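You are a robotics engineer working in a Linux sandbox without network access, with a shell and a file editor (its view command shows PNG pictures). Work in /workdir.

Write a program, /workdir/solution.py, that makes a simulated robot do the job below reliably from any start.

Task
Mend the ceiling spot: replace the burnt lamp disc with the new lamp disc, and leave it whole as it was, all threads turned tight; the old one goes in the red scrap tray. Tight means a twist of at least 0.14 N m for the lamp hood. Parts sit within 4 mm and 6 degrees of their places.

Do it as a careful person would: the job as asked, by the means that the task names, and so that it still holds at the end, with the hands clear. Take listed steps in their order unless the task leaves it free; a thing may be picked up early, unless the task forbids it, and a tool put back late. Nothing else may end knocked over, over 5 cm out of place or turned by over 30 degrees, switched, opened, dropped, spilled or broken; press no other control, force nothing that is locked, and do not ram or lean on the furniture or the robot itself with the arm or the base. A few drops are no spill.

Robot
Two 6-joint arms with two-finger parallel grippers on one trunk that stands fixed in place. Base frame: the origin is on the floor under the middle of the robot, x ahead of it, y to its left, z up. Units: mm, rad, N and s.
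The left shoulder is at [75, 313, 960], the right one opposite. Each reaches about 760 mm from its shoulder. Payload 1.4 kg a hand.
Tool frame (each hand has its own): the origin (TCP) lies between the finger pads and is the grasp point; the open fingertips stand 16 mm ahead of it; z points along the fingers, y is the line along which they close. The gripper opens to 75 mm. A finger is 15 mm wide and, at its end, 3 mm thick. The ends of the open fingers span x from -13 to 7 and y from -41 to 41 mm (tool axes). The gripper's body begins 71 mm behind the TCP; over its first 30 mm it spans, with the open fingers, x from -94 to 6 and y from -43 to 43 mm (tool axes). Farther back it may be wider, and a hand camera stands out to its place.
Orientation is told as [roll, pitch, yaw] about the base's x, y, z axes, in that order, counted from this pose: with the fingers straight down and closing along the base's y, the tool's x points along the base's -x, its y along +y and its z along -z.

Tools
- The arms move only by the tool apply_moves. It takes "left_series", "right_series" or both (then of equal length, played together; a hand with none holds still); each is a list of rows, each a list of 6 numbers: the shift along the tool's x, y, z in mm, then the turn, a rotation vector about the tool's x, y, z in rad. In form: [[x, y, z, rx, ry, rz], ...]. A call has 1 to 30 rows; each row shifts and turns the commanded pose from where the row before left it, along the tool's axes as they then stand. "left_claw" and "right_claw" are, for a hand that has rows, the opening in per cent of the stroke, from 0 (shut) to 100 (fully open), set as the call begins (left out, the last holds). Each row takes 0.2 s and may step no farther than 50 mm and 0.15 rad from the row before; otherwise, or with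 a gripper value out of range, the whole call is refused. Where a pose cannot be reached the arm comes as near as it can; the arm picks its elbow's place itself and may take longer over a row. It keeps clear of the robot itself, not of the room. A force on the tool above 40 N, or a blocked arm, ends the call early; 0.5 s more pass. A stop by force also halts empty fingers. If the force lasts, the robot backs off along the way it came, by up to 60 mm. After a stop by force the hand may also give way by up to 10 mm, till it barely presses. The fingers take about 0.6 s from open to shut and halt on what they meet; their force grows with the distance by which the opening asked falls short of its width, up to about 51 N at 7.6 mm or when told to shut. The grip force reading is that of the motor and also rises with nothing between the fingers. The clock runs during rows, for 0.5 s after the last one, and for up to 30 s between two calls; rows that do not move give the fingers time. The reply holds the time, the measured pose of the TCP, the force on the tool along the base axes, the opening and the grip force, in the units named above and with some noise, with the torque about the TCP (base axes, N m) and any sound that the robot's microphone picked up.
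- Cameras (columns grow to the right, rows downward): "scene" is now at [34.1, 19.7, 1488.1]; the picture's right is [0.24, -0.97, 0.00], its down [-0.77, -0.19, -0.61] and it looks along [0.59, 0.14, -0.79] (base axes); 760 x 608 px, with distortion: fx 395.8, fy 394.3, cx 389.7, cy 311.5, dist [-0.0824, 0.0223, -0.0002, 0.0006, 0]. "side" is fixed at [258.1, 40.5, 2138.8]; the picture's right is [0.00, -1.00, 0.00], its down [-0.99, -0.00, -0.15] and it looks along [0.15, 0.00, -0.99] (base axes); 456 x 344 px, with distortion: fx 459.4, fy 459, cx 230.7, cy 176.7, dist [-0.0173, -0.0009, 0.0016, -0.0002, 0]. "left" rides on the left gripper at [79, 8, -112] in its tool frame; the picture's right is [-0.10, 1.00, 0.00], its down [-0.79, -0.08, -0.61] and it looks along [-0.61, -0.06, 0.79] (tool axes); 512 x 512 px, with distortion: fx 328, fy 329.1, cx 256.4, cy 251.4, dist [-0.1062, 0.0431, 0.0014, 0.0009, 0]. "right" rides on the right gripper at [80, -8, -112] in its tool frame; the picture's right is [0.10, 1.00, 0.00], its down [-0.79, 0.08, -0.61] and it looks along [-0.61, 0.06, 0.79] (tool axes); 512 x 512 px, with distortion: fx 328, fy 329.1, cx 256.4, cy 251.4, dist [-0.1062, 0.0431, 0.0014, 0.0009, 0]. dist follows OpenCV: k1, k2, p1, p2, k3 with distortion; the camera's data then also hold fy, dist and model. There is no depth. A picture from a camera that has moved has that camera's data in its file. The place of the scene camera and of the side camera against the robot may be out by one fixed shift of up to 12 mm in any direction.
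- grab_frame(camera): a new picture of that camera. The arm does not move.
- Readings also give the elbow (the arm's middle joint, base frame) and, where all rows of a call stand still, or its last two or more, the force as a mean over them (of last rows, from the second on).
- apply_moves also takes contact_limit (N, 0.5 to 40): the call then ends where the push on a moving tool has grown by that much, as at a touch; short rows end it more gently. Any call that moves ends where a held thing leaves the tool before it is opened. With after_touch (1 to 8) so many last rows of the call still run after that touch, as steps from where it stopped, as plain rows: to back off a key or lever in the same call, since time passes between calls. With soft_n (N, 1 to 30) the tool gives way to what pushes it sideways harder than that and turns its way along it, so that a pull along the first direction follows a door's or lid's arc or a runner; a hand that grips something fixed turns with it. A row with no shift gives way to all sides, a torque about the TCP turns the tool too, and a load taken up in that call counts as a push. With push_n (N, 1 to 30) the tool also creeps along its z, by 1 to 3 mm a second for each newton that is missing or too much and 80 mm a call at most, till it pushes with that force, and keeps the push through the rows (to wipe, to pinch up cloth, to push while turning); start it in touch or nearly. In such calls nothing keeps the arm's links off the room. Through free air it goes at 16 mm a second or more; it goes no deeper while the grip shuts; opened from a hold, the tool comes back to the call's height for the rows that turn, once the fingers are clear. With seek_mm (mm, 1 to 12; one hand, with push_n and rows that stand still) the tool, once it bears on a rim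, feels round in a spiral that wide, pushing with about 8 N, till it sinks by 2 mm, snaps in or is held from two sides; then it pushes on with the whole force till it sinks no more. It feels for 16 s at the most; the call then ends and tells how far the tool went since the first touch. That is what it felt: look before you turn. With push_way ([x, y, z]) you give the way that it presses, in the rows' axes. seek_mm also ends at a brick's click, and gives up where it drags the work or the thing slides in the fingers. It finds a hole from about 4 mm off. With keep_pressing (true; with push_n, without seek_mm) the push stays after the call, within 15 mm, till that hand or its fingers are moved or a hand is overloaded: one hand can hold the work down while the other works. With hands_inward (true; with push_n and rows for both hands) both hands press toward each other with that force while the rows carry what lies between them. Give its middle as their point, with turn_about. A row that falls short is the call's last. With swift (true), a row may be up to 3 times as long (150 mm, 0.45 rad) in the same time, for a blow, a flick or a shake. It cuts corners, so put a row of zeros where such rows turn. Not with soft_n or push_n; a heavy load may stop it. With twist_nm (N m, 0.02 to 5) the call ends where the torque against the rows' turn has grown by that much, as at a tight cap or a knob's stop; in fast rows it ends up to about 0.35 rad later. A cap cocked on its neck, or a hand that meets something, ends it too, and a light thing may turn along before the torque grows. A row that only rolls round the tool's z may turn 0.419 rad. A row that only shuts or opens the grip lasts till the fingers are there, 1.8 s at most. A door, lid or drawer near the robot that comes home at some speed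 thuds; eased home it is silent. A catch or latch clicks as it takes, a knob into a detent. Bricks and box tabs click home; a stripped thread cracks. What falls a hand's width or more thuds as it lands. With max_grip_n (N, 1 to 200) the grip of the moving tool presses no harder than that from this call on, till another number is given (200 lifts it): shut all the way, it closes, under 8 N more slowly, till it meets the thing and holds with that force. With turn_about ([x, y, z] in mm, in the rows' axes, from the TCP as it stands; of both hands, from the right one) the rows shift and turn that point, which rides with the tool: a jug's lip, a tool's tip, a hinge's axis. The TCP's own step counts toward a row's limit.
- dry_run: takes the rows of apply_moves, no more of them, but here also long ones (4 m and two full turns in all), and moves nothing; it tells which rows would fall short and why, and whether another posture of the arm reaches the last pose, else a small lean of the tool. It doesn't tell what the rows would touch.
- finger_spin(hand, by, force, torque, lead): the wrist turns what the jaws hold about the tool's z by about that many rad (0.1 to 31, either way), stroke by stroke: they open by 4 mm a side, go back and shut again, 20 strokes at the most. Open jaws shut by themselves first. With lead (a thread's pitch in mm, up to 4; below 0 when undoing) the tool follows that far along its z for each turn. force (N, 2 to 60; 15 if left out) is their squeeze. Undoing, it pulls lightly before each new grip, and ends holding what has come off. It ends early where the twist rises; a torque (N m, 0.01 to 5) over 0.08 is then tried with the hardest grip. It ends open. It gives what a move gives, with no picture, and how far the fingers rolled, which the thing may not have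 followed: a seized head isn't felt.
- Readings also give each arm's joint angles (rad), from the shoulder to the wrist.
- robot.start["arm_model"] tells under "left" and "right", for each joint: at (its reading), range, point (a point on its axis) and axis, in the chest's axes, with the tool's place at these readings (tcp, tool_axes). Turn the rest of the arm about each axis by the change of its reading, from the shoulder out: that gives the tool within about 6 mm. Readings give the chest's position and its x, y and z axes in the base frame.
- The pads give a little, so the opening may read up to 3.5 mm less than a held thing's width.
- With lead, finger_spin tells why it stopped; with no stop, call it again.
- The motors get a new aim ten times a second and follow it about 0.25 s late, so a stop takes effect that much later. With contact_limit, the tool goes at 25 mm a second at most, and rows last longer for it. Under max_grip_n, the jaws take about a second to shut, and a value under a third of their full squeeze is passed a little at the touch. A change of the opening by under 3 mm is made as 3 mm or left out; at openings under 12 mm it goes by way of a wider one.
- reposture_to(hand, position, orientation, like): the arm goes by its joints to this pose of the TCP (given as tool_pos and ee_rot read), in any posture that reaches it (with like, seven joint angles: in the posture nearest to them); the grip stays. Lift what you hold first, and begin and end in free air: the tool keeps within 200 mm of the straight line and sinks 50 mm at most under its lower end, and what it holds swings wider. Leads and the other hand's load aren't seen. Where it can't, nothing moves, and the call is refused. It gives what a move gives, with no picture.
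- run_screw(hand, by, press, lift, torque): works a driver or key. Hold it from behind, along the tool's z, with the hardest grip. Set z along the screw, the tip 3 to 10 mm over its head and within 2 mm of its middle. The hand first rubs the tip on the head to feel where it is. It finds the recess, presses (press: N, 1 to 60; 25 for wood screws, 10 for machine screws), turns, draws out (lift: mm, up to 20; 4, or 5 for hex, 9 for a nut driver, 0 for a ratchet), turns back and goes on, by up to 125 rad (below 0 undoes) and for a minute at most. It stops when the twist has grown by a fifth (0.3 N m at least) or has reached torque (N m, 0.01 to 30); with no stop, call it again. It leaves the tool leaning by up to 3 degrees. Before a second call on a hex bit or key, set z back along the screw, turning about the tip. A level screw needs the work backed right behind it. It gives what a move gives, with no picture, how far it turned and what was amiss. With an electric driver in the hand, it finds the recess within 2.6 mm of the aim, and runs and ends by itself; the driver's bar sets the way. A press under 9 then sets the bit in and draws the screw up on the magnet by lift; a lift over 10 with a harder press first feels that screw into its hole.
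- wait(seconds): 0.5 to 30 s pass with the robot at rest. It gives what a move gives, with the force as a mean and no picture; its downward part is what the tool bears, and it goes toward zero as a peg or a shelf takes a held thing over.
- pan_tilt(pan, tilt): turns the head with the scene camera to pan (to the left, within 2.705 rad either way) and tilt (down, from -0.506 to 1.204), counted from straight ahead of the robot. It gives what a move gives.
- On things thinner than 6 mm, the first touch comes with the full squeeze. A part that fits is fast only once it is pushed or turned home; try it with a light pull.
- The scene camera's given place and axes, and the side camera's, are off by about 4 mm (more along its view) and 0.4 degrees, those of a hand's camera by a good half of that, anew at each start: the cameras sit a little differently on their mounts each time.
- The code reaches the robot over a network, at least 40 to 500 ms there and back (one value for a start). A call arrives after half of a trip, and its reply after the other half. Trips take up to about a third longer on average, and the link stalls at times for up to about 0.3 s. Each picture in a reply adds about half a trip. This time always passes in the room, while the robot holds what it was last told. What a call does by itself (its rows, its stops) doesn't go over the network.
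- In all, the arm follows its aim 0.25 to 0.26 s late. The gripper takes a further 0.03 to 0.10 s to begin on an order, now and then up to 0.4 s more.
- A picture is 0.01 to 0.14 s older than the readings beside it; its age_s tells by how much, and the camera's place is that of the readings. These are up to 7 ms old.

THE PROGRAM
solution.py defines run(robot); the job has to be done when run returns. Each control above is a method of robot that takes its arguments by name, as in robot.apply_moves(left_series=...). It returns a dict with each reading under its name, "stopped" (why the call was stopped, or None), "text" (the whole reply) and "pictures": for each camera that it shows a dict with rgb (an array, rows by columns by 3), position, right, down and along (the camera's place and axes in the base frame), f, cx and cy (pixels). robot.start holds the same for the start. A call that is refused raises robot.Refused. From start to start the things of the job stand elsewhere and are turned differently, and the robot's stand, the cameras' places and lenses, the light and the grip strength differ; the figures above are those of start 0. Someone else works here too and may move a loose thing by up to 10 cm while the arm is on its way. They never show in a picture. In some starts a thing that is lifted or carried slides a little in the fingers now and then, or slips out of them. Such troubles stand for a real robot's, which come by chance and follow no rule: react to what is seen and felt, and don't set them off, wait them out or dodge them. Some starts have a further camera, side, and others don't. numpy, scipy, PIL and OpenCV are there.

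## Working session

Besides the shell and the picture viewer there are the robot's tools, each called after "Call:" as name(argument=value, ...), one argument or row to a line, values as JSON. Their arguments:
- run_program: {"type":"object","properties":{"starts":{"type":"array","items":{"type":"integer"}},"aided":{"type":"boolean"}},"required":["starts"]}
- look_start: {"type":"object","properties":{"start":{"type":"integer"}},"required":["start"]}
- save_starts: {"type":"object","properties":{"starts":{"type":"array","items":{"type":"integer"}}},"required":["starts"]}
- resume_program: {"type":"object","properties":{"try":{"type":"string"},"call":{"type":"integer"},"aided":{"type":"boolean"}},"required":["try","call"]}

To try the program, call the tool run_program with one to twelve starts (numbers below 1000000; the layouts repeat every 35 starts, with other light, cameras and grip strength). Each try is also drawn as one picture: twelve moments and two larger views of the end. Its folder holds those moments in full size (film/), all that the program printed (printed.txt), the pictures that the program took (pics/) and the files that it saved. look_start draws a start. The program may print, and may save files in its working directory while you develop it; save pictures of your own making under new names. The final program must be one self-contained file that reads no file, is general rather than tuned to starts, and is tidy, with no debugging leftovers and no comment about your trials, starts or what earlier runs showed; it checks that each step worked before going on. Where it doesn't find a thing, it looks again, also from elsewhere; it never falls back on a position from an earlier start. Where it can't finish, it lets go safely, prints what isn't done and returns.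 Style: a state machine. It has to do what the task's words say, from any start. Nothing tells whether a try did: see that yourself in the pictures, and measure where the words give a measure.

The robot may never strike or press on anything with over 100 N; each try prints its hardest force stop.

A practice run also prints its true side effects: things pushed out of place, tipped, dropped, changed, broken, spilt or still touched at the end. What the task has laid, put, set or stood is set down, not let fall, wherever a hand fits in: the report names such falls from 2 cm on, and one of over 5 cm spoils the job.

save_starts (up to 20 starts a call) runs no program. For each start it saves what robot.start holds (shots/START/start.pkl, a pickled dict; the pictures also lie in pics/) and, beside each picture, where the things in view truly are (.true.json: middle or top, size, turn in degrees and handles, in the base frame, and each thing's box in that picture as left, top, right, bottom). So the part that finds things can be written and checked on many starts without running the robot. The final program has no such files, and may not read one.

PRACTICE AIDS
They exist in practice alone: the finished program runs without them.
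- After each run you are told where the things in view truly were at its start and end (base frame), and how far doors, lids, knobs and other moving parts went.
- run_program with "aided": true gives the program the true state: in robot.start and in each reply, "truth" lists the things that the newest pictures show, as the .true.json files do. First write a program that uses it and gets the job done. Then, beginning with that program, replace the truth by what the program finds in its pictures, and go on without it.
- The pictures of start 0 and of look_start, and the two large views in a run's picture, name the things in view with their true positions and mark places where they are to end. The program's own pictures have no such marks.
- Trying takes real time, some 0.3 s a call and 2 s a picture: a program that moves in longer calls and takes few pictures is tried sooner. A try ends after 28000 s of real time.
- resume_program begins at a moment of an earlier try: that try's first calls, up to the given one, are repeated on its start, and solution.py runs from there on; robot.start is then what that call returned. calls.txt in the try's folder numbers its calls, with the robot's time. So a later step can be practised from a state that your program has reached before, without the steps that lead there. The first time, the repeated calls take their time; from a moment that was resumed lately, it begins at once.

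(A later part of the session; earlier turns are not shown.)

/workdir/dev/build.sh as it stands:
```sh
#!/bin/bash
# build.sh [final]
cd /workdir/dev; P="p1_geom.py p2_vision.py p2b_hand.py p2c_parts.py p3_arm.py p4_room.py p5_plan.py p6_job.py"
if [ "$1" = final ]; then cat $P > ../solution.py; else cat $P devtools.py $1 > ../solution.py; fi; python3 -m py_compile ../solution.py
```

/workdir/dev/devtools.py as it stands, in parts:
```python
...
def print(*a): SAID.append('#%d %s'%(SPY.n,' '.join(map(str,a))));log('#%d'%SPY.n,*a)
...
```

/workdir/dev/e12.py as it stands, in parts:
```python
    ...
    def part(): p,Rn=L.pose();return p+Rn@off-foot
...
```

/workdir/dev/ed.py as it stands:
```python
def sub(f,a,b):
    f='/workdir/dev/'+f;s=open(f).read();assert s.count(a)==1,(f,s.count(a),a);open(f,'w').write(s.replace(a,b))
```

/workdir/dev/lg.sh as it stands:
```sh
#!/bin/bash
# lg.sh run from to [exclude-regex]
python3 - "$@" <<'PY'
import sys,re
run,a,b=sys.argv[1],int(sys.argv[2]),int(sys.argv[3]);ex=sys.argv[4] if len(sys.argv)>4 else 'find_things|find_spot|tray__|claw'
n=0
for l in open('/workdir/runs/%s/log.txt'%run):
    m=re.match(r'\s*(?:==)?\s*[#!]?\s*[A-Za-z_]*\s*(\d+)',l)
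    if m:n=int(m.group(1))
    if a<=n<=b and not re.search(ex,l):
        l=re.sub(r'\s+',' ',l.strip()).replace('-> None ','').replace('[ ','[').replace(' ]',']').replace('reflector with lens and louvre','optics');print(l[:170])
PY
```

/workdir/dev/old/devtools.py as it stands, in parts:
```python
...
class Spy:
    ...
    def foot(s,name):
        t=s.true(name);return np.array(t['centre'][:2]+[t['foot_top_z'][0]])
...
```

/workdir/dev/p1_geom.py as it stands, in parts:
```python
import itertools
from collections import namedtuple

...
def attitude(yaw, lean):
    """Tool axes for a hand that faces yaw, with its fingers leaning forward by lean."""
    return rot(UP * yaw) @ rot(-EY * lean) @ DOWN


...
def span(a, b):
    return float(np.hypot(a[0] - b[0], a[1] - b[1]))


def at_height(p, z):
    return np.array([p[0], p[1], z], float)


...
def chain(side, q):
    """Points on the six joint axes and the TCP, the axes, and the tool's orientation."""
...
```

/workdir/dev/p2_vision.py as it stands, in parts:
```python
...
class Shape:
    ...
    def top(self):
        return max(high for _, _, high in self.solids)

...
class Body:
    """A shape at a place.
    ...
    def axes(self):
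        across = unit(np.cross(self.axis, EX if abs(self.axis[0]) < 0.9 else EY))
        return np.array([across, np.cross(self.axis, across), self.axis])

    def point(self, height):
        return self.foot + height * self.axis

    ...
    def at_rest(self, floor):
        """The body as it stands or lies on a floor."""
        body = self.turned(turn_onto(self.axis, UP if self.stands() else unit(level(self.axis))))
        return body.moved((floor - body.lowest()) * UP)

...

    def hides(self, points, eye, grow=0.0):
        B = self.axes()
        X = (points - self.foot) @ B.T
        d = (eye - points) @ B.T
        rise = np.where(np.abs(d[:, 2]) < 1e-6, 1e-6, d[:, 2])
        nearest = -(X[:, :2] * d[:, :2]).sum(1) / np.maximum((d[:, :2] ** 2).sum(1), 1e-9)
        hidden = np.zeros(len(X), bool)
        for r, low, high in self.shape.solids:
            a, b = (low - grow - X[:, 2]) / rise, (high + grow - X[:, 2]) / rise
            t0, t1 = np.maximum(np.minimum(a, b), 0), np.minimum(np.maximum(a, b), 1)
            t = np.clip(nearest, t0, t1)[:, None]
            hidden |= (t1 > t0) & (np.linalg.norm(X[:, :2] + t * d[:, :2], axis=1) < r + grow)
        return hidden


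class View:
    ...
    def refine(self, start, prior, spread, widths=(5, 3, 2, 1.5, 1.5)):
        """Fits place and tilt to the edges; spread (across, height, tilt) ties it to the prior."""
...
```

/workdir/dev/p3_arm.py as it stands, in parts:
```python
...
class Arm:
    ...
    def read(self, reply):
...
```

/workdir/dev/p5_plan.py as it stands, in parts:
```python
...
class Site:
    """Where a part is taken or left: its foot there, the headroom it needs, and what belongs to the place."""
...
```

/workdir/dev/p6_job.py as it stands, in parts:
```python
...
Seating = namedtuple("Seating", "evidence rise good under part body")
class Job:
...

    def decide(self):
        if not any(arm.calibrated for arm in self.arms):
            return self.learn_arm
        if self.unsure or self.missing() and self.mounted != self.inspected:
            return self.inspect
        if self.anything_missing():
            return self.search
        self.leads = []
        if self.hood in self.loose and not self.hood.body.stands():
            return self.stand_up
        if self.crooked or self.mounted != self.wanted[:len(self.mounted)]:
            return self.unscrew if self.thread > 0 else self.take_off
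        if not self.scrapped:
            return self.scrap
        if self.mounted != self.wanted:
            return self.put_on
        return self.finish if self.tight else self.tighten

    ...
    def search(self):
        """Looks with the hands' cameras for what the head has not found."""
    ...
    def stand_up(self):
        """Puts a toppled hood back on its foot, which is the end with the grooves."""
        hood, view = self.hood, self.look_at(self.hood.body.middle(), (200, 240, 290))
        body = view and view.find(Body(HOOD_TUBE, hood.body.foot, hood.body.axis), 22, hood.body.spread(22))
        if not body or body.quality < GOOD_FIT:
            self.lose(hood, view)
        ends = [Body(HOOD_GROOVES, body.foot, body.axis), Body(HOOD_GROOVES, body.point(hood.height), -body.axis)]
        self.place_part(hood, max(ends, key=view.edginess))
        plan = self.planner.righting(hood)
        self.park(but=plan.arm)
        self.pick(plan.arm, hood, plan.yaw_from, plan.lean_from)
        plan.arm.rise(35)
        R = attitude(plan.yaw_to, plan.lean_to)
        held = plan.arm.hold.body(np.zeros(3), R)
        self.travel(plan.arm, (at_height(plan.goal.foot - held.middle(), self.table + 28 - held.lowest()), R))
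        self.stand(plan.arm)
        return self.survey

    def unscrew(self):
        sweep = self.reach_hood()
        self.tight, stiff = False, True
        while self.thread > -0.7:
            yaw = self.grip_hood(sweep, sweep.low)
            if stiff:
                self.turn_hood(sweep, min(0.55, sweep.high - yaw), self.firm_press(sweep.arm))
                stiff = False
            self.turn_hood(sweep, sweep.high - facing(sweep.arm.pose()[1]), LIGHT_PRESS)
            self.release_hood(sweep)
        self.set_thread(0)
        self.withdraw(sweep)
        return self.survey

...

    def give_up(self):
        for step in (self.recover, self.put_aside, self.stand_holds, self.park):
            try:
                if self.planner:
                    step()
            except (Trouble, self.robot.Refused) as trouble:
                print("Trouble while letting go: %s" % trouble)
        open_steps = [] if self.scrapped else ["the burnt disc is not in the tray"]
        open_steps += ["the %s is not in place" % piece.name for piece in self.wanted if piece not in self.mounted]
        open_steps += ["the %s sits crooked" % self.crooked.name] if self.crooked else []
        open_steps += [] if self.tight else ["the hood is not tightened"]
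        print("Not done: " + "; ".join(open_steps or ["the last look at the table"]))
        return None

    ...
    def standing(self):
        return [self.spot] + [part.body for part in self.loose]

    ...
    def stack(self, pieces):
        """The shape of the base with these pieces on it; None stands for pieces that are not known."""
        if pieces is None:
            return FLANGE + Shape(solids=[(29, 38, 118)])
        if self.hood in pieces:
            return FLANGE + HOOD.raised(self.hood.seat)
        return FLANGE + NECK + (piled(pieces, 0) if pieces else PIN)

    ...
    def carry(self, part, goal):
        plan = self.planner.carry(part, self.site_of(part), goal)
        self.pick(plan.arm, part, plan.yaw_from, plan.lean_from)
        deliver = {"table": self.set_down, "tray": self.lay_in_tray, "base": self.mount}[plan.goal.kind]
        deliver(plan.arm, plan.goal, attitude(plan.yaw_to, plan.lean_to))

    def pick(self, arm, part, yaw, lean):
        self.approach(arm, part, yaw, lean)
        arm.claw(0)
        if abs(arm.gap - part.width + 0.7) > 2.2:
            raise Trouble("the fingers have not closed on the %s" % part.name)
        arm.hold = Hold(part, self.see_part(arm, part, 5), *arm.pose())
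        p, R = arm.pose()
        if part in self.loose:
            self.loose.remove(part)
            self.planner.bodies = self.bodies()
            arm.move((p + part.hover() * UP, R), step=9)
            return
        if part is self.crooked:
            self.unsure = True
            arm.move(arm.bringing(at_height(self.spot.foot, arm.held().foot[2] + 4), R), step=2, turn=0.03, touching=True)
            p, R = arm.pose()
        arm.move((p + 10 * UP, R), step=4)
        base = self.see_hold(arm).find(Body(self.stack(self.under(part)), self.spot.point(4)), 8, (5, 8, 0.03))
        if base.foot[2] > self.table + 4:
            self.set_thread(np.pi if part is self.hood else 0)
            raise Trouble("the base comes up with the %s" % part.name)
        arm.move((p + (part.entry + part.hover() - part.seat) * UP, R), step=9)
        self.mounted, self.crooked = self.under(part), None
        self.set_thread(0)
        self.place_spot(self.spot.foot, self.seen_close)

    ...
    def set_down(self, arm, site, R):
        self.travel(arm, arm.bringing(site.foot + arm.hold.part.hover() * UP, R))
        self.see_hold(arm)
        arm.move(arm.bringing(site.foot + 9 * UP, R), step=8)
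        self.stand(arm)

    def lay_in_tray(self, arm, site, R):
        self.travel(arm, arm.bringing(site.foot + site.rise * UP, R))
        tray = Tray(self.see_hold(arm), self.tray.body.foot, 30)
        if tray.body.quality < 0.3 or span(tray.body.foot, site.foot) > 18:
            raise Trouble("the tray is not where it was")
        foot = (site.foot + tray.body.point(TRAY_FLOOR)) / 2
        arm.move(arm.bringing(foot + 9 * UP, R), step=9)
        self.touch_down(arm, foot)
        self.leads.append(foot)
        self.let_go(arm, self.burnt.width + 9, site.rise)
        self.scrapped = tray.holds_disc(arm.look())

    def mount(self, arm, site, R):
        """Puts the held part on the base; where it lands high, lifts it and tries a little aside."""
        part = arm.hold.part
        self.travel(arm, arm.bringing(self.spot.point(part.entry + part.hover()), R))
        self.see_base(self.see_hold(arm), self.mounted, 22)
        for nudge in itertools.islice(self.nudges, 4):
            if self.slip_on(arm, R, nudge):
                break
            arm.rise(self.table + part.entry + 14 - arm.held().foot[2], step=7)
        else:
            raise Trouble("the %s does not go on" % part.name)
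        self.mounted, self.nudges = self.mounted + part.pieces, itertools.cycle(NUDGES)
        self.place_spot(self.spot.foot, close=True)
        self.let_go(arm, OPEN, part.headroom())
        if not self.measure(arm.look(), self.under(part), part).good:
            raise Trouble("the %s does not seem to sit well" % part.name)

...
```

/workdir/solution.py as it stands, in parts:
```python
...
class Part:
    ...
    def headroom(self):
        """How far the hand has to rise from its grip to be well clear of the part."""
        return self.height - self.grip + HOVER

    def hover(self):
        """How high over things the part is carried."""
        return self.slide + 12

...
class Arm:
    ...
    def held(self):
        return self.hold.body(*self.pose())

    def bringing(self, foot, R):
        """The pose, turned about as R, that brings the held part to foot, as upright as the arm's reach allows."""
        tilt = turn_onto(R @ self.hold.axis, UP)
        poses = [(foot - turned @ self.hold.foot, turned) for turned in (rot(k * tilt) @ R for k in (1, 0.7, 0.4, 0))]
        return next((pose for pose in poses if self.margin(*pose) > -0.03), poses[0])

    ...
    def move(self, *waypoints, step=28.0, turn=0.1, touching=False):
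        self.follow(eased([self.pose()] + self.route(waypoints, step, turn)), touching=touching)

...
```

Call:
run_program(
  starts=[81,116,57,58,59,60,61,62,63,64,65,66],
  aided=true,
)

```text
start 81: the program ran to its end; ended at 645 s after 326 calls; force stops 0; side effects: none; picture: runs/041_start81/film.png
truly, at the start (base frame, mm): spot lamp base middle [316.0, 99.0, 769.0], turned -51.0 degrees; new lamp disc middle [209.0, 197.0, 749.0], turned 82.0 degrees; frosted lens middle [316.0, 99.0, 830.0], turned -51.0 degrees; louvre middle [316.0, 99.0, 841.0], turned -51.0 degrees; lamp hood middle [316.0, 99.0, 817.0], turned -51.0 degrees; red scrap tray top [509.0, -113.0, 744.0], turned -45.0 degrees; leaflet middle [479.0, 312.0, 873.0], turned -33.0 degrees; scrap tray middle [509.0, -113.0, 751.0], turned -45.0 degrees; riser pipe middle [74.0, 506.0, 770.0], turned -45.0 degrees
truly, at the end (base frame, mm): spot lamp base middle [315.0, 100.0, 769.0], turned -57.0 degrees; new lamp disc middle [315.0, 99.0, 801.0], turned 70.0 degrees; frosted lens middle [315.0, 99.0, 830.0], turned -46.0 degrees; louvre middle [315.0, 99.0, 841.0], turned -46.0 degrees; lamp hood middle [315.0, 100.0, 817.0], turned 55.0 degrees; burnt lamp disc middle [513.0, -114.0, 753.0], turned -73.0 degrees; red scrap tray top [509.0, -113.0, 744.0], turned -45.0 degrees; leaflet middle [479.0, 312.0, 873.0], turned -33.0 degrees; riser pipe middle [74.0, 506.0, 770.0], turned -45.0 degrees; press top middle [127.0, 566.0, 750.0], turned -45.0 degrees; vent cap middle [-21.0, 460.0, 748.0], turned -45.0 degrees; scrap tray middle [509.0, -113.0, 751.0], turned -45.0 degrees; pump body middle [-49.0, 586.0, 769.0], turned -45.0 degrees; leaflet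 middle [147.0, 784.0, 873.0], turned -45.0 degrees
#326 Done: the new disc is in, the hood is tight and the burnt disc lies in the tray.
#326 end clock 645 pics 106 cpu 58

start 116: the program ran to its end; ended at 616 s after 328 calls; force stops 0; side effects: none; picture: runs/041_start116/film.png
truly, at the start (base frame, mm): spot lamp base middle [316.0, 99.0, 769.0], turned -51.0 degrees; new lamp disc middle [209.0, 197.0, 749.0], turned 81.0 degrees; frosted lens middle [316.0, 99.0, 830.0], turned -51.0 degrees; louvre middle [316.0, 99.0, 841.0], turned -51.0 degrees; lamp hood middle [316.0, 99.0, 817.0], turned -51.0 degrees; red scrap tray top [509.0, -113.0, 744.0], turned -45.0 degrees; leaflet middle [479.0, 312.0, 873.0], turned -33.0 degrees; scrap tray middle [509.0, -113.0, 751.0], turned -45.0 degrees
truly, at the end (base frame, mm): spot lamp base middle [317.0, 99.0, 769.0], turned -53.0 degrees; new lamp disc middle [318.0, 99.0, 801.0], turned 51.0 degrees; frosted lens middle [318.0, 98.0, 830.0], turned -42.0 degrees; louvre middle [318.0, 98.0, 841.0], turned -42.0 degrees; lamp hood middle [317.0, 99.0, 817.0], turned 60.0 degrees; burnt lamp disc middle [512.0, -111.0, 753.0], turned -72.0 degrees; red scrap tray top [509.0, -113.0, 744.0], turned -45.0 degrees; leaflet middle [479.0, 312.0, 873.0], turned -33.0 degrees; press top middle [127.0, 566.0, 750.0], turned -45.0 degrees; scrap tray middle [509.0, -113.0, 751.0], turned -45.0 degrees; pump body middle [-48.0, 586.0, 769.0], turned -45.0 degrees; leaflet middle [148.0, 784.0, 873.0], turned -45.0 degrees
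#328 Done: the new disc is in, the hood is tight and the burnt disc lies in the tray.
#328 end clock 615 pics 106 cpu 32

start 57: the program ran to its end; ended at 641 s after 325 calls; force stops 0; side effects: none; picture: runs/041_start57/film.png
truly, at the start (base frame, mm): spot lamp base middle [322.0, 141.0, 769.0], turned -63.0 degrees; new lamp disc middle [459.0, 181.0, 749.0], turned -154.0 degrees; frosted lens middle [322.0, 141.0, 830.0], turned -63.0 degrees; louvre middle [322.0, 141.0, 841.0], turned -63.0 degrees; lamp hood middle [322.0, 141.0, 817.0], turned -63.0 degrees; red scrap tray top [509.0, -42.0, 744.0], turned -45.0 degrees; scrap tray middle [509.0, -42.0, 751.0], turned -45.0 degrees; leaflet middle [591.0, 363.0, 873.0], turned -36.0 degrees; riser pipe middle [74.0, 576.0, 770.0], turned -45.0 degrees; press top middle [127.0, 636.0, 750.0], turned -45.0 degrees; vent cap middle [-21.0, 530.0, 748.0], turned -45.0 degrees
truly, at the end (base frame, mm): spot lamp base middle [321.0, 139.0, 769.0], turned -66.0 degrees; new lamp disc middle [321.0, 139.0, 801.0], turned -175.0 degrees; frosted lens middle [320.0, 140.0, 830.0], turned -37.0 degrees; louvre middle [320.0, 140.0, 841.0], turned -37.0 degrees; lamp hood middle [321.0, 139.0, 817.0], turned 42.0 degrees; burnt lamp disc middle [509.0, -43.0, 753.0], turned -83.0 degrees; red scrap tray top [509.0, -42.0, 744.0], turned -45.0 degrees; riser pipe middle [74.0, 576.0, 770.0], turned -45.0 degrees; press top middle [127.0, 636.0, 750.0], turned -45.0 degrees; leaflet middle [591.0, 363.0, 873.0], turned -36.0 degrees; vent cap middle [-21.0, 530.0, 748.0], turned -45.0 degrees; scrap tray middle [509.0, -42.0, 751.0], turned -45.0 degrees
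#325 Done: the new disc is in, the hood is tight and the burnt disc lies in the tray.
#325 end clock 641 pics 104 cpu 31

start 58: the program ran to its end; ended at 576 s after 324 calls; force stops 0; side effects: none; picture: runs/041_start58/film.png
truly, at the start (base frame, mm): spot lamp base middle [514.0, 35.0, 769.0], turned -66.0 degrees; new lamp disc middle [342.0, -45.0, 749.0], turned 97.0 degrees; frosted lens middle [514.0, 35.0, 830.0], turned -66.0 degrees; louvre middle [514.0, 35.0, 841.0], turned -66.0 degrees; lamp hood middle [514.0, 35.0, 817.0], turned -66.0 degrees; red scrap tray top [545.0, -148.0, 744.0], turned -45.0 degrees; scrap tray middle [545.0, -148.0, 751.0], turned -45.0 degrees; leaflet middle [596.0, 291.0, 873.0], turned -46.0 degrees
truly, at the end (base frame, mm): spot lamp base middle [512.0, 39.0, 769.0], turned -68.0 degrees; new lamp disc middle [513.0, 39.0, 801.0], turned 112.0 degrees; frosted lens middle [512.0, 39.0, 830.0], turned -69.0 degrees; louvre middle [513.0, 39.0, 841.0], turned -69.0 degrees; lamp hood middle [512.0, 39.0, 817.0], turned 37.0 degrees; burnt lamp disc middle [543.0, -150.0, 753.0], turned -72.0 degrees; red scrap tray top [545.0, -148.0, 744.0], turned -45.0 degrees; press top middle [162.0, 530.0, 750.0], turned -45.0 degrees; leaflet middle [596.0, 291.0, 873.0], turned -46.0 degrees; pump body middle [-13.0, 550.0, 769.0], turned -45.0 degrees; leaflet middle [183.0, 749.0, 873.0], turned -45.0 degrees; scrap tray middle [545.0, -148.0, 751.0], turned -45.0 degrees
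#324 Done: the new disc is in, the hood is tight and the burnt disc lies in the tray.
#324 end clock 576 pics 105 cpu 27

start 59: the program ran to its end; ended at 754 s after 327 calls; force stops 0; side effects: none; picture: runs/041_start59/film.png
truly, at the start (base frame, mm): spot lamp base middle [460.0, 140.0, 769.0], turned -58.0 degrees; new lamp disc middle [323.0, 23.0, 749.0], turned -21.0 degrees; frosted lens middle [460.0, 140.0, 830.0], turned -58.0 degrees; louvre middle [460.0, 140.0, 841.0], turned -58.0 degrees; lamp hood middle [460.0, 140.0, 817.0], turned -58.0 degrees; red scrap tray top [545.0, -148.0, 744.0], turned -45.0 degrees; leaflet middle [604.0, 303.0, 873.0], turned -43.0 degrees; scrap tray middle [545.0, -148.0, 751.0], turned -45.0 degrees
truly, at the end (base frame, mm): spot lamp base middle [466.0, 136.0, 769.0], turned -58.0 degrees; new lamp disc middle [467.0, 136.0, 801.0], turned 0.0 degrees; frosted lens middle [468.0, 136.0, 830.0], turned -59.0 degrees; louvre middle [468.0, 136.0, 841.0], turned -58.0 degrees; lamp hood middle [466.0, 136.0, 817.0], turned 55.0 degrees; burnt lamp disc middle [548.0, -148.0, 753.0], turned -74.0 degrees; red scrap tray top [545.0, -148.0, 744.0], turned -45.0 degrees; press top middle [162.0, 530.0, 750.0], turned -45.0 degrees; pump body middle [-13.0, 550.0, 769.0], turned -45.0 degrees; leaflet middle [183.0, 749.0, 873.0], turned -45.0 degrees; leaflet middle [604.0, 303.0, 873.0], turned -43.0 degrees; scrap tray middle [545.0, -148.0, 751.0], turned -45.0 degrees
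#327 Done: the new disc is in, the hood is tight and the burnt disc lies in the tray.
#327 end clock 752 pics 105 cpu 33

start 60: the program ran to its end; ended at 808 s after 389 calls; force stops 0; side effects: none; picture: runs/041_start60/film.png
truly, at the start (base frame, mm): spot lamp base middle [514.0, 61.0, 769.0], turned 24.0 degrees; new lamp disc middle [408.0, 142.0, 749.0], turned 54.0 degrees; frosted lens middle [514.0, 61.0, 830.0], turned 24.0 degrees; louvre middle [514.0, 61.0, 841.0], turned 24.0 degrees; lamp hood middle [514.0, 61.0, 817.0], turned 24.0 degrees; red scrap tray top [686.0, -78.0, 744.0], turned -45.0 degrees; spout middle [240.0, 450.0, 754.0], turned -5.0 degrees; leaflet middle [714.0, 264.0, 873.0], turned -42.0 degrees
truly, at the end (base frame, mm): spot lamp base middle [511.0, 63.0, 769.0], turned 24.0 degrees; new lamp disc middle [512.0, 63.0, 801.0], turned 70.0 degrees; frosted lens middle [513.0, 63.0, 830.0], turned 24.0 degrees; louvre middle [513.0, 63.0, 841.0], turned 24.0 degrees; lamp hood middle [511.0, 63.0, 817.0], turned 74.0 degrees; burnt lamp disc middle [696.0, -77.0, 753.0], turned 19.0 degrees; red scrap tray top [686.0, -78.0, 744.0], turned -45.0 degrees; spout middle [240.0, 450.0, 754.0], turned -5.0 degrees; riser pipe middle [251.0, 541.0, 770.0], turned -45.0 degrees; press top middle [304.0, 601.0, 750.0], turned -45.0 degrees; pump body middle [128.0, 621.0, 769.0], turned -45.0 degrees
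#134 Trouble in take_off: the fingers do not settle round the reflector with lens with louvre
#272 Trouble in put_on: the hood is not where it was
#389 Done: the new disc is in, the hood is tight and the burnt disc lies in the tray.
#389 end clock 808 pics 128 cpu 42

start 61: the program ran to its end; ended at 721 s after 339 calls; force stops 0; side effects: none; picture: runs/041_start61/film.png
truly, at the start (base frame, mm): spot lamp base middle [394.0, 99.0, 769.0], turned -9.0 degrees; new lamp disc middle [382.0, 267.0, 749.0], turned -122.0 degrees; frosted lens middle [394.0, 99.0, 830.0], turned -9.0 degrees; louvre middle [394.0, 99.0, 841.0], turned -9.0 degrees; lamp hood middle [394.0, 99.0, 817.0], turned -9.0 degrees; red scrap tray top [509.0, -113.0, 744.0], turned -45.0 degrees; scrap tray middle [509.0, -113.0, 751.0], turned -45.0 degrees; leaflet middle [603.0, 312.0, 873.0], turned -53.0 degrees
truly, at the end (base frame, mm): spot lamp base middle [394.0, 99.0, 769.0], turned -10.0 degrees; new lamp disc middle [394.0, 99.0, 801.0], turned -150.0 degrees; frosted lens middle [395.0, 99.0, 830.0], turned -11.0 degrees; louvre middle [395.0, 99.0, 841.0], turned -11.0 degrees; lamp hood middle [394.0, 99.0, 817.0], turned 106.0 degrees; burnt lamp disc middle [513.0, -112.0, 753.0], turned -22.0 degrees; red scrap tray top [509.0, -113.0, 744.0], turned -45.0 degrees; riser pipe middle [74.0, 506.0, 770.0], turned -45.0 degrees; press top middle [127.0, 566.0, 750.0], turned -45.0 degrees; pump body middle [-49.0, 586.0, 769.0], turned -45.0 degrees; scrap tray middle [509.0, -113.0, 751.0], turned -45.0 degrees; leaflet middle [603.0, 312.0, 873.0], turned -53.0 degrees; leaflet middle [147.0, 784.0, 873.0], turned -45.0 degrees
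#339 Done: the new disc is in, the hood is tight and the burnt disc lies in the tray.
#339 end clock 720 pics 112 cpu 31

start 62: the program ran to its end; ended at 614 s after 309 calls; force stops 0; side effects: none; picture: runs/041_start62/film.png
truly, at the start (base frame, mm): spot lamp base middle [350.0, 130.0, 769.0], turned 0.0 degrees; new lamp disc middle [274.0, 331.0, 749.0], turned -103.0 degrees; frosted lens middle [350.0, 130.0, 830.0], turned 0.0 degrees; louvre middle [350.0, 130.0, 841.0], turned 0.0 degrees; lamp hood middle [350.0, 130.0, 817.0], turned 0.0 degrees; red scrap tray top [419.0, 260.0, 744.0], turned 124.0 degrees; scrap tray middle [419.0, 260.0, 751.0], turned 124.0 degrees; leaflet middle [581.0, 388.0, 873.0], turned -44.0 degrees; spout middle [63.0, 556.0, 754.0], turned -5.0 degrees; riser pipe middle [74.0, 647.0, 770.0], turned -45.0 degrees; press top middle [127.0, 707.0, 750.0], turned -45.0 degrees
truly, at the end (base frame, mm): spot lamp base middle [352.0, 128.0, 769.0], turned -2.0 degrees; new lamp disc middle [353.0, 128.0, 801.0], turned 166.0 degrees; frosted lens middle [354.0, 129.0, 830.0], turned 3.0 degrees; louvre middle [354.0, 129.0, 841.0], turned 2.0 degrees; lamp hood middle [352.0, 128.0, 817.0], turned 112.0 degrees; burnt lamp disc middle [420.0, 259.0, 753.0], turned 51.0 degrees; red scrap tray top [419.0, 260.0, 744.0], turned 124.0 degrees; scrap tray middle [419.0, 260.0, 751.0], turned 124.0 degrees; spout middle [63.0, 556.0, 754.0], turned -5.0 degrees; leaflet middle [581.0, 388.0, 873.0], turned -44.0 degrees; vent cap middle [-21.0, 601.0, 748.0], turned -45.0 degrees
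#309 Done: the new disc is in, the hood is tight and the burnt disc lies in the tray.
#309 end clock 613 pics 97 cpu 28

start 63: the program ran to its end; ended at 595 s after 322 calls; force stops 0; side effects: none; picture: runs/041_start63/film.png
truly, at the start (base frame, mm): spot lamp base middle [463.0, 197.0, 769.0], turned -24.0 degrees; new lamp disc middle [351.0, 269.0, 749.0], turned -58.0 degrees; louvre middle [463.0, 197.0, 841.0], turned -24.0 degrees; lamp hood middle [463.0, 197.0, 817.0], turned -24.0 degrees; red scrap tray top [544.0, -7.0, 744.0], turned -45.0 degrees; leaflet middle [577.0, 429.0, 873.0], turned -30.0 degrees; scrap tray middle [544.0, -7.0, 751.0], turned -45.0 degrees
truly, at the end (base frame, mm): spot lamp base middle [466.0, 198.0, 769.0], turned -27.0 degrees; new lamp disc middle [467.0, 198.0, 801.0], turned -72.0 degrees; louvre middle [469.0, 198.0, 841.0], turned -29.0 degrees; lamp hood middle [466.0, 198.0, 817.0], turned 60.0 degrees; burnt lamp disc middle [547.0, -3.0, 753.0], turned -28.0 degrees; red scrap tray top [544.0, -7.0, 744.0], turned -45.0 degrees; leaflet middle [577.0, 429.0, 873.0], turned -30.0 degrees; vent cap middle [14.0, 566.0, 748.0], turned -45.0 degrees; press top middle [163.0, 672.0, 750.0], turned -45.0 degrees
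#204 Trouble in put_on: the hood is not where it was
#322 Done: the new disc is in, the hood is tight and the burnt disc lies in the tray.
#322 end clock 594 pics 101 cpu 32

start 64: the program ran to its end; ended at 586 s after 322 calls; force stops 0; side effects: none; picture: runs/041_start64/film.png
truly, at the start (base frame, mm): spot lamp base middle [422.0, 262.0, 769.0], turned -23.0 degrees; new lamp disc middle [302.0, 155.0, 749.0], turned 151.0 degrees; louvre middle [422.0, 262.0, 841.0], turned -23.0 degrees; lamp hood middle [422.0, 262.0, 817.0], turned -23.0 degrees; red scrap tray top [509.0, 28.0, 744.0], turned -45.0 degrees; leaflet middle [574.0, 424.0, 873.0], turned -39.0 degrees; scrap tray middle [509.0, 28.0, 751.0], turned -45.0 degrees; spout middle [64.0, 556.0, 754.0], turned -5.0 degrees; riser pipe middle [74.0, 647.0, 770.0], turned -45.0 degrees
truly, at the end (base frame, mm): spot lamp base middle [422.0, 265.0, 769.0], turned -19.0 degrees; new lamp disc middle [422.0, 265.0, 801.0], turned -150.0 degrees; louvre middle [422.0, 266.0, 841.0], turned -21.0 degrees; lamp hood middle [422.0, 265.0, 817.0], turned 87.0 degrees; burnt lamp disc middle [513.0, 33.0, 753.0], turned -7.0 degrees; red scrap tray top [509.0, 28.0, 744.0], turned -45.0 degrees; spout middle [64.0, 556.0, 754.0], turned -5.0 degrees; leaflet middle [574.0, 424.0, 873.0], turned -39.0 degrees; vent cap middle [-21.0, 601.0, 748.0], turned -45.0 degrees
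#154 Trouble in put_on: the new disc is not where it was
#322 Done: the new disc is in, the hood is tight and the burnt disc lies in the tray.
#322 end clock 586 pics 101 cpu 34

start 65: the program ran to its end; ended at 680 s after 308 calls; force stops 0; side effects: none; picture: runs/041_start65/film.png
truly, at the start (base frame, mm): spot lamp base middle [517.0, -108.0, 769.0], turned -81.0 degrees; new lamp disc middle [291.0, 271.0, 749.0], turned -130.0 degrees; frosted lens middle [517.0, -108.0, 830.0], turned -81.0 degrees; louvre middle [517.0, -108.0, 841.0], turned -81.0 degrees; lamp hood middle [517.0, -108.0, 817.0], turned -81.0 degrees; red scrap tray top [376.0, 67.0, 744.0], turned 56.0 degrees; scrap tray middle [376.0, 67.0, 751.0], turned 56.0 degrees; leaflet middle [594.0, 238.0, 873.0], turned -35.0 degrees
truly, at the end (base frame, mm): spot lamp base middle [519.0, -108.0, 769.0], turned -83.0 degrees; new lamp disc middle [519.0, -108.0, 801.0], turned -167.0 degrees; frosted lens middle [520.0, -108.0, 830.0], turned -85.0 degrees; louvre middle [520.0, -108.0, 841.0], turned -85.0 degrees; lamp hood middle [519.0, -108.0, 817.0], turned 28.0 degrees; burnt lamp disc middle [382.0, 66.0, 753.0], turned -89.0 degrees; red scrap tray top [376.0, 67.0, 744.0], turned 56.0 degrees; press top middle [162.0, 530.0, 750.0], turned -45.0 degrees; pump body middle [-13.0, 550.0, 769.0], turned -45.0 degrees; leaflet middle [183.0, 749.0, 873.0], turned -45.0 degrees; leaflet middle [594.0, 238.0, 873.0], turned -35.0 degrees; scrap tray middle [376.0, 67.0, 751.0], turned 56.0 degrees
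#308 Done: the new disc is in, the hood is tight and the burnt disc lies in the tray.
#308 end clock 679 pics 97 cpu 27

start 66: the program ran to its end; ended at 610 s after 322 calls; force stops 0; side effects: none; picture: runs/041_start66/film.png
truly, at the start (base frame, mm): spot lamp base middle [485.0, 146.0, 769.0], turned -88.0 degrees; new lamp disc middle [337.0, 193.0, 749.0], turned -60.0 degrees; frosted lens middle [485.0, 146.0, 830.0], turned -88.0 degrees; louvre middle [485.0, 146.0, 841.0], turned -88.0 degrees; lamp hood middle [485.0, 146.0, 817.0], turned -88.0 degrees; red scrap tray top [544.0, -7.0, 744.0], turned -45.0 degrees; scrap tray middle [544.0, -7.0, 751.0], turned -45.0 degrees; leaflet middle [631.0, 390.0, 873.0], turned -28.0 degrees; spout middle [99.0, 521.0, 754.0], turned -5.0 degrees
truly, at the end (base frame, mm): spot lamp base middle [485.0, 146.0, 769.0], turned -90.0 degrees; new lamp disc middle [486.0, 147.0, 801.0], turned -36.0 degrees; frosted lens middle [486.0, 145.0, 830.0], turned -90.0 degrees; louvre middle [486.0, 146.0, 841.0], turned -90.0 degrees; lamp hood middle [485.0, 146.0, 817.0], turned 24.0 degrees; burnt lamp disc middle [551.0, -5.0, 753.0], turned -64.0 degrees; red scrap tray top [545.0, -7.0, 744.0], turned -45.0 degrees; spout middle [99.0, 521.0, 754.0], turned -5.0 degrees; riser pipe middle [110.0, 612.0, 770.0], turned -45.0 degrees; press top middle [163.0, 672.0, 750.0], turned -45.0 degrees; vent cap middle [14.0, 566.0, 748.0], turned -45.0 degrees; leaflet middle [631.0, 390.0, 873.0], turned -28.0 degrees
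#153 Trouble in put_on: the new disc is not where it was
#322 Done: the new disc is in, the hood is tight and the burnt disc lies in the tray.
#322 end clock 610 pics 101 cpu 33
```

```bash
cd /workdir/dev; ./lg.sh 041_start60 106 160 'tray__|claw|search \d|measure|find_|place_part' | cut -c1-140 | head -60; grep -h "turn_hood" ../runs/041_start6[0-6]/log.txt | grep -v "by 2\|by 1\|by 0" | awk '{print $2,$4,$8,$10}' | tail -30 | tr '\n' ';'
```

```text
== survey 106 t=253
T 109 hood 510 193 776 y136 t0
== take_off 109 t=258
carry 109 (refle+lens+louvr base[494. 61. 810.] None) -> (0.59 left 0.26 -0.50 0.26 -0.17 table[400. 240. 746.])
find 111 see_base r22 B[494.1 61.9 746.7] ax[-0.7 0.1] q0.79 e162 d [0.1 0.8 0.6]
find 113 see_base r8 B[494.4 61.1 746.4] ax[-0.7 0.] q0.75 e168 d [0.3 -0.8 0.2]
glide 114 approach z76.0 miss r1.1 t0.4 z2.1
find 115 see_base r8 B[494.3 61. 746.] ax[-0.7 0.] q0.76 e174 d [-0.1 -0.1 -0.1]
glide 116 approach z75.6 miss r-3.9 t0.6 z-6.0
find 117 see_base r8 B[494.4 61.2 746.9] ax[-0.7 -0.] q0.78 e175 d [0.1 0.2 0.8]
glide 119 approach z80.5 miss r-6.0 t0.4 z-5.9
find 120 see_base r8 B[494.1 60.9 746.5] ax[-0.7 0.1] q0.75 e169 d [-0.2 -0.3 0.3]
glide 122 approach z80.1 miss r-0.5 t0.6 z-1.5
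find 123 see_base r8 B[494.4 60.7 746.1] ax[-0.7 0.2] q0.75 e167 d [0.2 -0.1 0.]
glide 124 approach z78.0 miss r-1.8 t0.5 z-4.0
find 125 see_base r8 B[495. 60.5 748.4] ax[-0.9 0.1] q0.75 e166 d [0.6 -0.2 2.3]
glide 127 approach z82.0 miss r0.5 t0.1 z0.9
find 128 see_base r8 B[494.4 61. 746.7] ax[-0.8 0.2] q0.75 e166 d [-0.6 0.5 0.6]
glide 129 approach z76.4 miss r-3.7 t-0.4 z-10.9
find 130 see_base r8 B[494.9 60.7 747.5] ax[-0.8 0.1] q0.73 e144 d [0.5 -0.3 1.4]
glide 132 approach z81.1 miss r2.7 t-0.6 z11.6
find 133 see_base r8 B[493.9 61.2 745.9] ax[-0.6 0.1] q0.78 e177 d [-1. 0.5 -0.3]
glide 134 approach z71.5 miss r-2.2 t0.6 z-6.4
#134 Trouble in take_off: the fingers do not settle round the reflector with lens with louvre
== recover 134 t=296
== put_aside 137 t=302
== survey 137 t=302
== inspect 140 t=308
find 142 see_base r22 B[494.2 62.1 746.6] ax[-0.1 -0.1] q0.83 e65 d [0.3 0.9 0.5]
== survey 142 t=314
== take_off 145 t=324
carry 145 (refle+lens+louvr base[494. 62. 810.] None) -> (0.70 left 0.40 -0.10 0.40 -0.17 table[400. 240. 746.])
find 147 see_base r22 B[495.3 64.4 746.4] ax[-0.5 -0.1] q0.76 e139 d [1.1 2.4 0.3]
find 149 see_base r8 B[494.8 62.2 746.4] ax[-0.6 -0.1] q0.78 e185 d [-0.6 -2.2 0.3]
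glide 150 approach z76.0 miss r-0.3 t0.2 z-0.5
find 151 see_base r8 B[494.3 61.3 746.1] ax[-0.5 -0.1] q0.76 e181 d [-0.5 -1. -0.]
T 153 reflector 511 65 816 y27 t0 | frosted lens 511 65 831 y27 t0 | louvre 511 66 841 y27 t0
find 153 see_base r5 B[494.2 61.5 745.7] ax[-0.2 0.3] q0.69 e131 d [-0.1 0.2 -0.5]
T 155 reflector 511 65 825 y27 t1 | frosted lens 511 65 840 y27 t1 | louvre 511 65 850 y27 t1
find 155 see_hold r10 B[493. 62.6 820.4] ax[0.9 -0.1] q0.76 e96 d [-1.5 1.1 1.3]
see_hold 155 -> [4.69 0.36 17.79] [-39.05 0.15 -92.06] gap 45.7
find 155 pick r8 B[494.8 61.4 746.9] ax[-1. 0.3] q0.80 e116 d [0.6 -0.1 -3.2]
T 158 reflector 414 242 780 y24 t0 | frosted lens 414 242 794 y24 t0 | louvre 414 242 805 y24 t0
find 158 see_hold r10 B[396.8 241.2 773.4] ax[1.1 0.] q0.81 e109 d [-0. 0. -0.2]
see_hold 158 -> [4.82 0.37 17.95] [-38.96 0.15 -92.1] gap 45.7
glide 160 touch_down z3.9 miss r-0.7 t0.0 z2.9
284 0.09 -0.11 25;285 0.05 -0.11 25;286 0.06 -0.11 25;287 0.05 -0.11 25;294 0.04 -0.11 25;295 0.05 -0.11 25;296 0.08 -0.11 25;297 0.11 -0.11 25;298 0.20 -0.11 25;299 0.23 -0.11 25;300 0.29 -0.11 25;259 0.04 -2.60 10;265 0.04 -2.60 10;271 0.04 -2.60 10;277 0.05 -2.61 10;283 0.10 -2.60 10;289 0.08 -2.60 10;295 0.07 -1.98 10;297 0.06 -0.11 25;298 0.08 -0.11 25;299 0.01 -0.11 25;300 0.04 -0.11 25;301 0.07 -0.11 25;308 0.02 -0.11 25;309 0.05 -0.11 25;310 0.06 -0.11 25;311 0.13 -0.11 25;312 0.21 -0.11 25;313 0.25 -0.11 25;314 0.27 -0.11 25;
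```

```bash
cd /workdir/dev; mkdir -p old/c8; cp p*.py old/c8/; awk 'length>120{print FILENAME":"FNR": "length": "$0}' p*.py; cat p1_geom.py p2_vision.py p2b_hand.py p2c_parts.py p3_arm.py p4_room.py p5_plan.py p6_job.py > /tmp/all.py; python3 - <<'E'
import ast,re,collections
src=open('/tmp/all.py').read();t=ast.parse(src)
names=collections.Counter(re.findall(r'[A-Za-z_]\w*',src))
for n in ast.walk(t):
    if isinstance(n,(ast.FunctionDef,ast.ClassDef)) and names[n.name]<2:print('unused',n.name)
    if isinstance(n,ast.Name) and isinstance(n.ctx,ast.Store) and names[n.id]<2:print('unused var',n.id)
    if isinstance(n,ast.Attribute) and isinstance(n.ctx,ast.Store) and names[n.attr]<2:print('unused attr',n.attr)
    if isinstance(n,ast.FunctionDef):
        body=ast.unparse(n.body)
        for a in n.args.args:
            if a.arg!='self' and not re.search(r'\b%s\b'%a.arg,body):print('unused arg',n.name,a.arg)
print([n.name for n in ast.walk(t) if isinstance(n,(ast.FunctionDef,ast.ClassDef)) and not ast.get_docstring(n) and n.end_lineno-n.lineno>9])
E
python3 -m pyflakes /tmp/all.py 2>&1 | head
```

```text
p2_vision.py:299: 121:         starts = [Body(shape, foot - axis * shape.top() / 2, axis).at_rest(centre[2]) for foot in tiles for axis in axes]
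p5_plan.py:193: 121:         for height, pull in itertools.product(((low + top) / 2, (low + 3 * top) / 4, top, top + 40, top + 90, top + 140),
p6_job.py:102: 123:         bare = Seating(view.refine(Body(self.stack([]), base.foot), base, (2, 2, 0.006)).evidence, 0, True, [], None, None)
p6_job.py:121: 121:         for place in (p for places in (things, self.leads, around) for p in sorted(places, key=lambda p: span(p, last))):
p6_job.py:408: 127:         return Site("base", self.spot.point(part.seat), max(part.headroom(), part.entry + part.hover() - part.seat), self.spot)
p6_job.py:585: 122:             arm.move(arm.bringing(at_height(self.spot.foot, arm.held().foot[2] + 4), R), step=2, turn=0.03, touching=True)
unused __add__
unused arg mount site
['hides', '__init__', '__init__', '__init__', '__init__', 'decide', 'unscrew', 'give_up', 'pick', 'lay_in_tray']
python3.13: No module named pyflakes
```

```bash
cd /workdir/dev; python3 - <<'E'
from ed import sub
sub('p1_geom.py','''import itertools
''','''"""Mends the ceiling spot: hood and optics off, burnt disc to the tray, new disc in, optics and hood back on.

The scene camera finds the parts and the free table. Each hand's camera first calibrates its arm, and then
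guides and checks every grip and placing. Job, at the end of the file, is the state machine.
Units are mm, rad, N and N m; places are in the robot's base frame.
"""

import itertools
''')
sub('p2_vision.py','''        starts = [Body(shape, foot - axis * shape.top() / 2, axis).at_rest(centre[2]) for foot in tiles for axis in axes]
''','''        starts = [Body(shape, middle - axis * shape.top() / 2, axis).at_rest(centre[2])
                  for middle in tiles for axis in axes]
''')
sub('p2_vision.py','''    def hides(self, points, eye, grow=0.0):
        B = self.axes()''','''    def hides(self, points, eye, grow=0.0):
        """Which points the body, grown by a margin, hides from the eye."""
        B = self.axes()''')
sub('p5_plan.py','''        for height, pull in itertools.product(((low + top) / 2, (low + 3 * top) / 4, top, top + 40, top + 90, top + 140),
                                              (0, 50, 110, -50)):
''','''        heights = ((low + top) / 2, (low + 3 * top) / 4, top, top + 40, top + 90, top + 140)
        for height, pull in itertools.product(heights, (0, 50, 110, -50)):
''')
sub('p6_job.py','''        bare = Seating(view.refine(Body(self.stack([]), base.foot), base, (2, 2, 0.006)).evidence, 0, True, [], None, None)
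''','''        empty = view.refine(Body(self.stack([]), base.foot), base, (2, 2, 0.006))
        bare = Seating(empty.evidence, 0, True, [], None, None)
''')
sub('p6_job.py','''        for place in (p for places in (things, self.leads, around) for p in sorted(places, key=lambda p: span(p, last))):
''','''        groups = [sorted(places, key=lambda place: span(place, last)) for places in (things, self.leads, around)]
        for place in itertools.chain(*groups):
''')
sub('p6_job.py','''        return Site("base", self.spot.point(part.seat), max(part.headroom(), part.entry + part.hover() - part.seat), self.spot)
''','''        rise = max(part.headroom(), part.entry + part.hover() - part.seat)
        return Site("base", self.spot.point(part.seat), rise, self.spot)
''')
sub('p6_job.py','''            arm.move(arm.bringing(at_height(self.spot.foot, arm.held().foot[2] + 4), R), step=2, turn=0.03, touching=True)
''','''            righted = arm.bringing(at_height(self.spot.foot, arm.held().foot[2] + 4), R)
            arm.move(righted, step=2, turn=0.03, touching=True)
''')
sub('p6_job.py','''        deliver = {"table": self.set_down, "tray": self.lay_in_tray, "base": self.mount}[plan.goal.kind]
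        deliver(plan.arm, plan.goal, attitude(plan.yaw_to, plan.lean_to))
''','''        R = attitude(plan.yaw_to, plan.lean_to)
        if plan.goal.kind == "base":
            self.mount(plan.arm, R)
        elif plan.goal.kind == "tray":
            self.lay_in_tray(plan.arm, plan.goal, R)
        else:
            self.set_down(plan.arm, plan.goal, R)
''')
sub('p6_job.py','def mount(self, arm, site, R):','def mount(self, arm, R):')
sub('p6_job.py','''    def decide(self):
''','''    def decide(self):
        """Chooses the next step by what is now known to be where."""
''')
sub('p6_job.py','''    def unscrew(self):
''','''    def unscrew(self):
        """Breaks the hood loose under a firm press, and turns it, stroke by stroke, past the thread's end."""
''')
sub('p6_job.py','''    def give_up(self):
''','''    def give_up(self):
        """Lets go safely and tells what is left to do."""
''')
sub('p6_job.py','''    def pick(self, arm, part, yaw, lean):
''','''    def pick(self, arm, part, yaw, lean):
        """Grips a part and lifts it; one that comes off the base must leave the base standing."""
''')
sub('p6_job.py','''    def lay_in_tray(self, arm, site, R):
''','''    def lay_in_tray(self, arm, site, R):
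        """Lays the held disc on the tray's floor, and looks whether it lies there."""
''')
E
./build.sh; awk 'length>120' p*.py | wc -l; sed -n 1,16p ../solution.py
```

```text
0
"""Mends the ceiling spot: hood and optics off, burnt disc to the tray, new disc in, optics and hood back on.

The scene camera finds the parts and the free table. Each hand's camera first calibrates its arm, and then
guides and checks every grip and placing. Job, at the end of the file, is the state machine.
Units are mm, rad, N and N m; places are in the robot's base frame.
"""

import itertools
from collections import namedtuple

import cv2
import numpy as np
from scipy.spatial import ConvexHull

# ---------------------------------------------------------------- geometry
```

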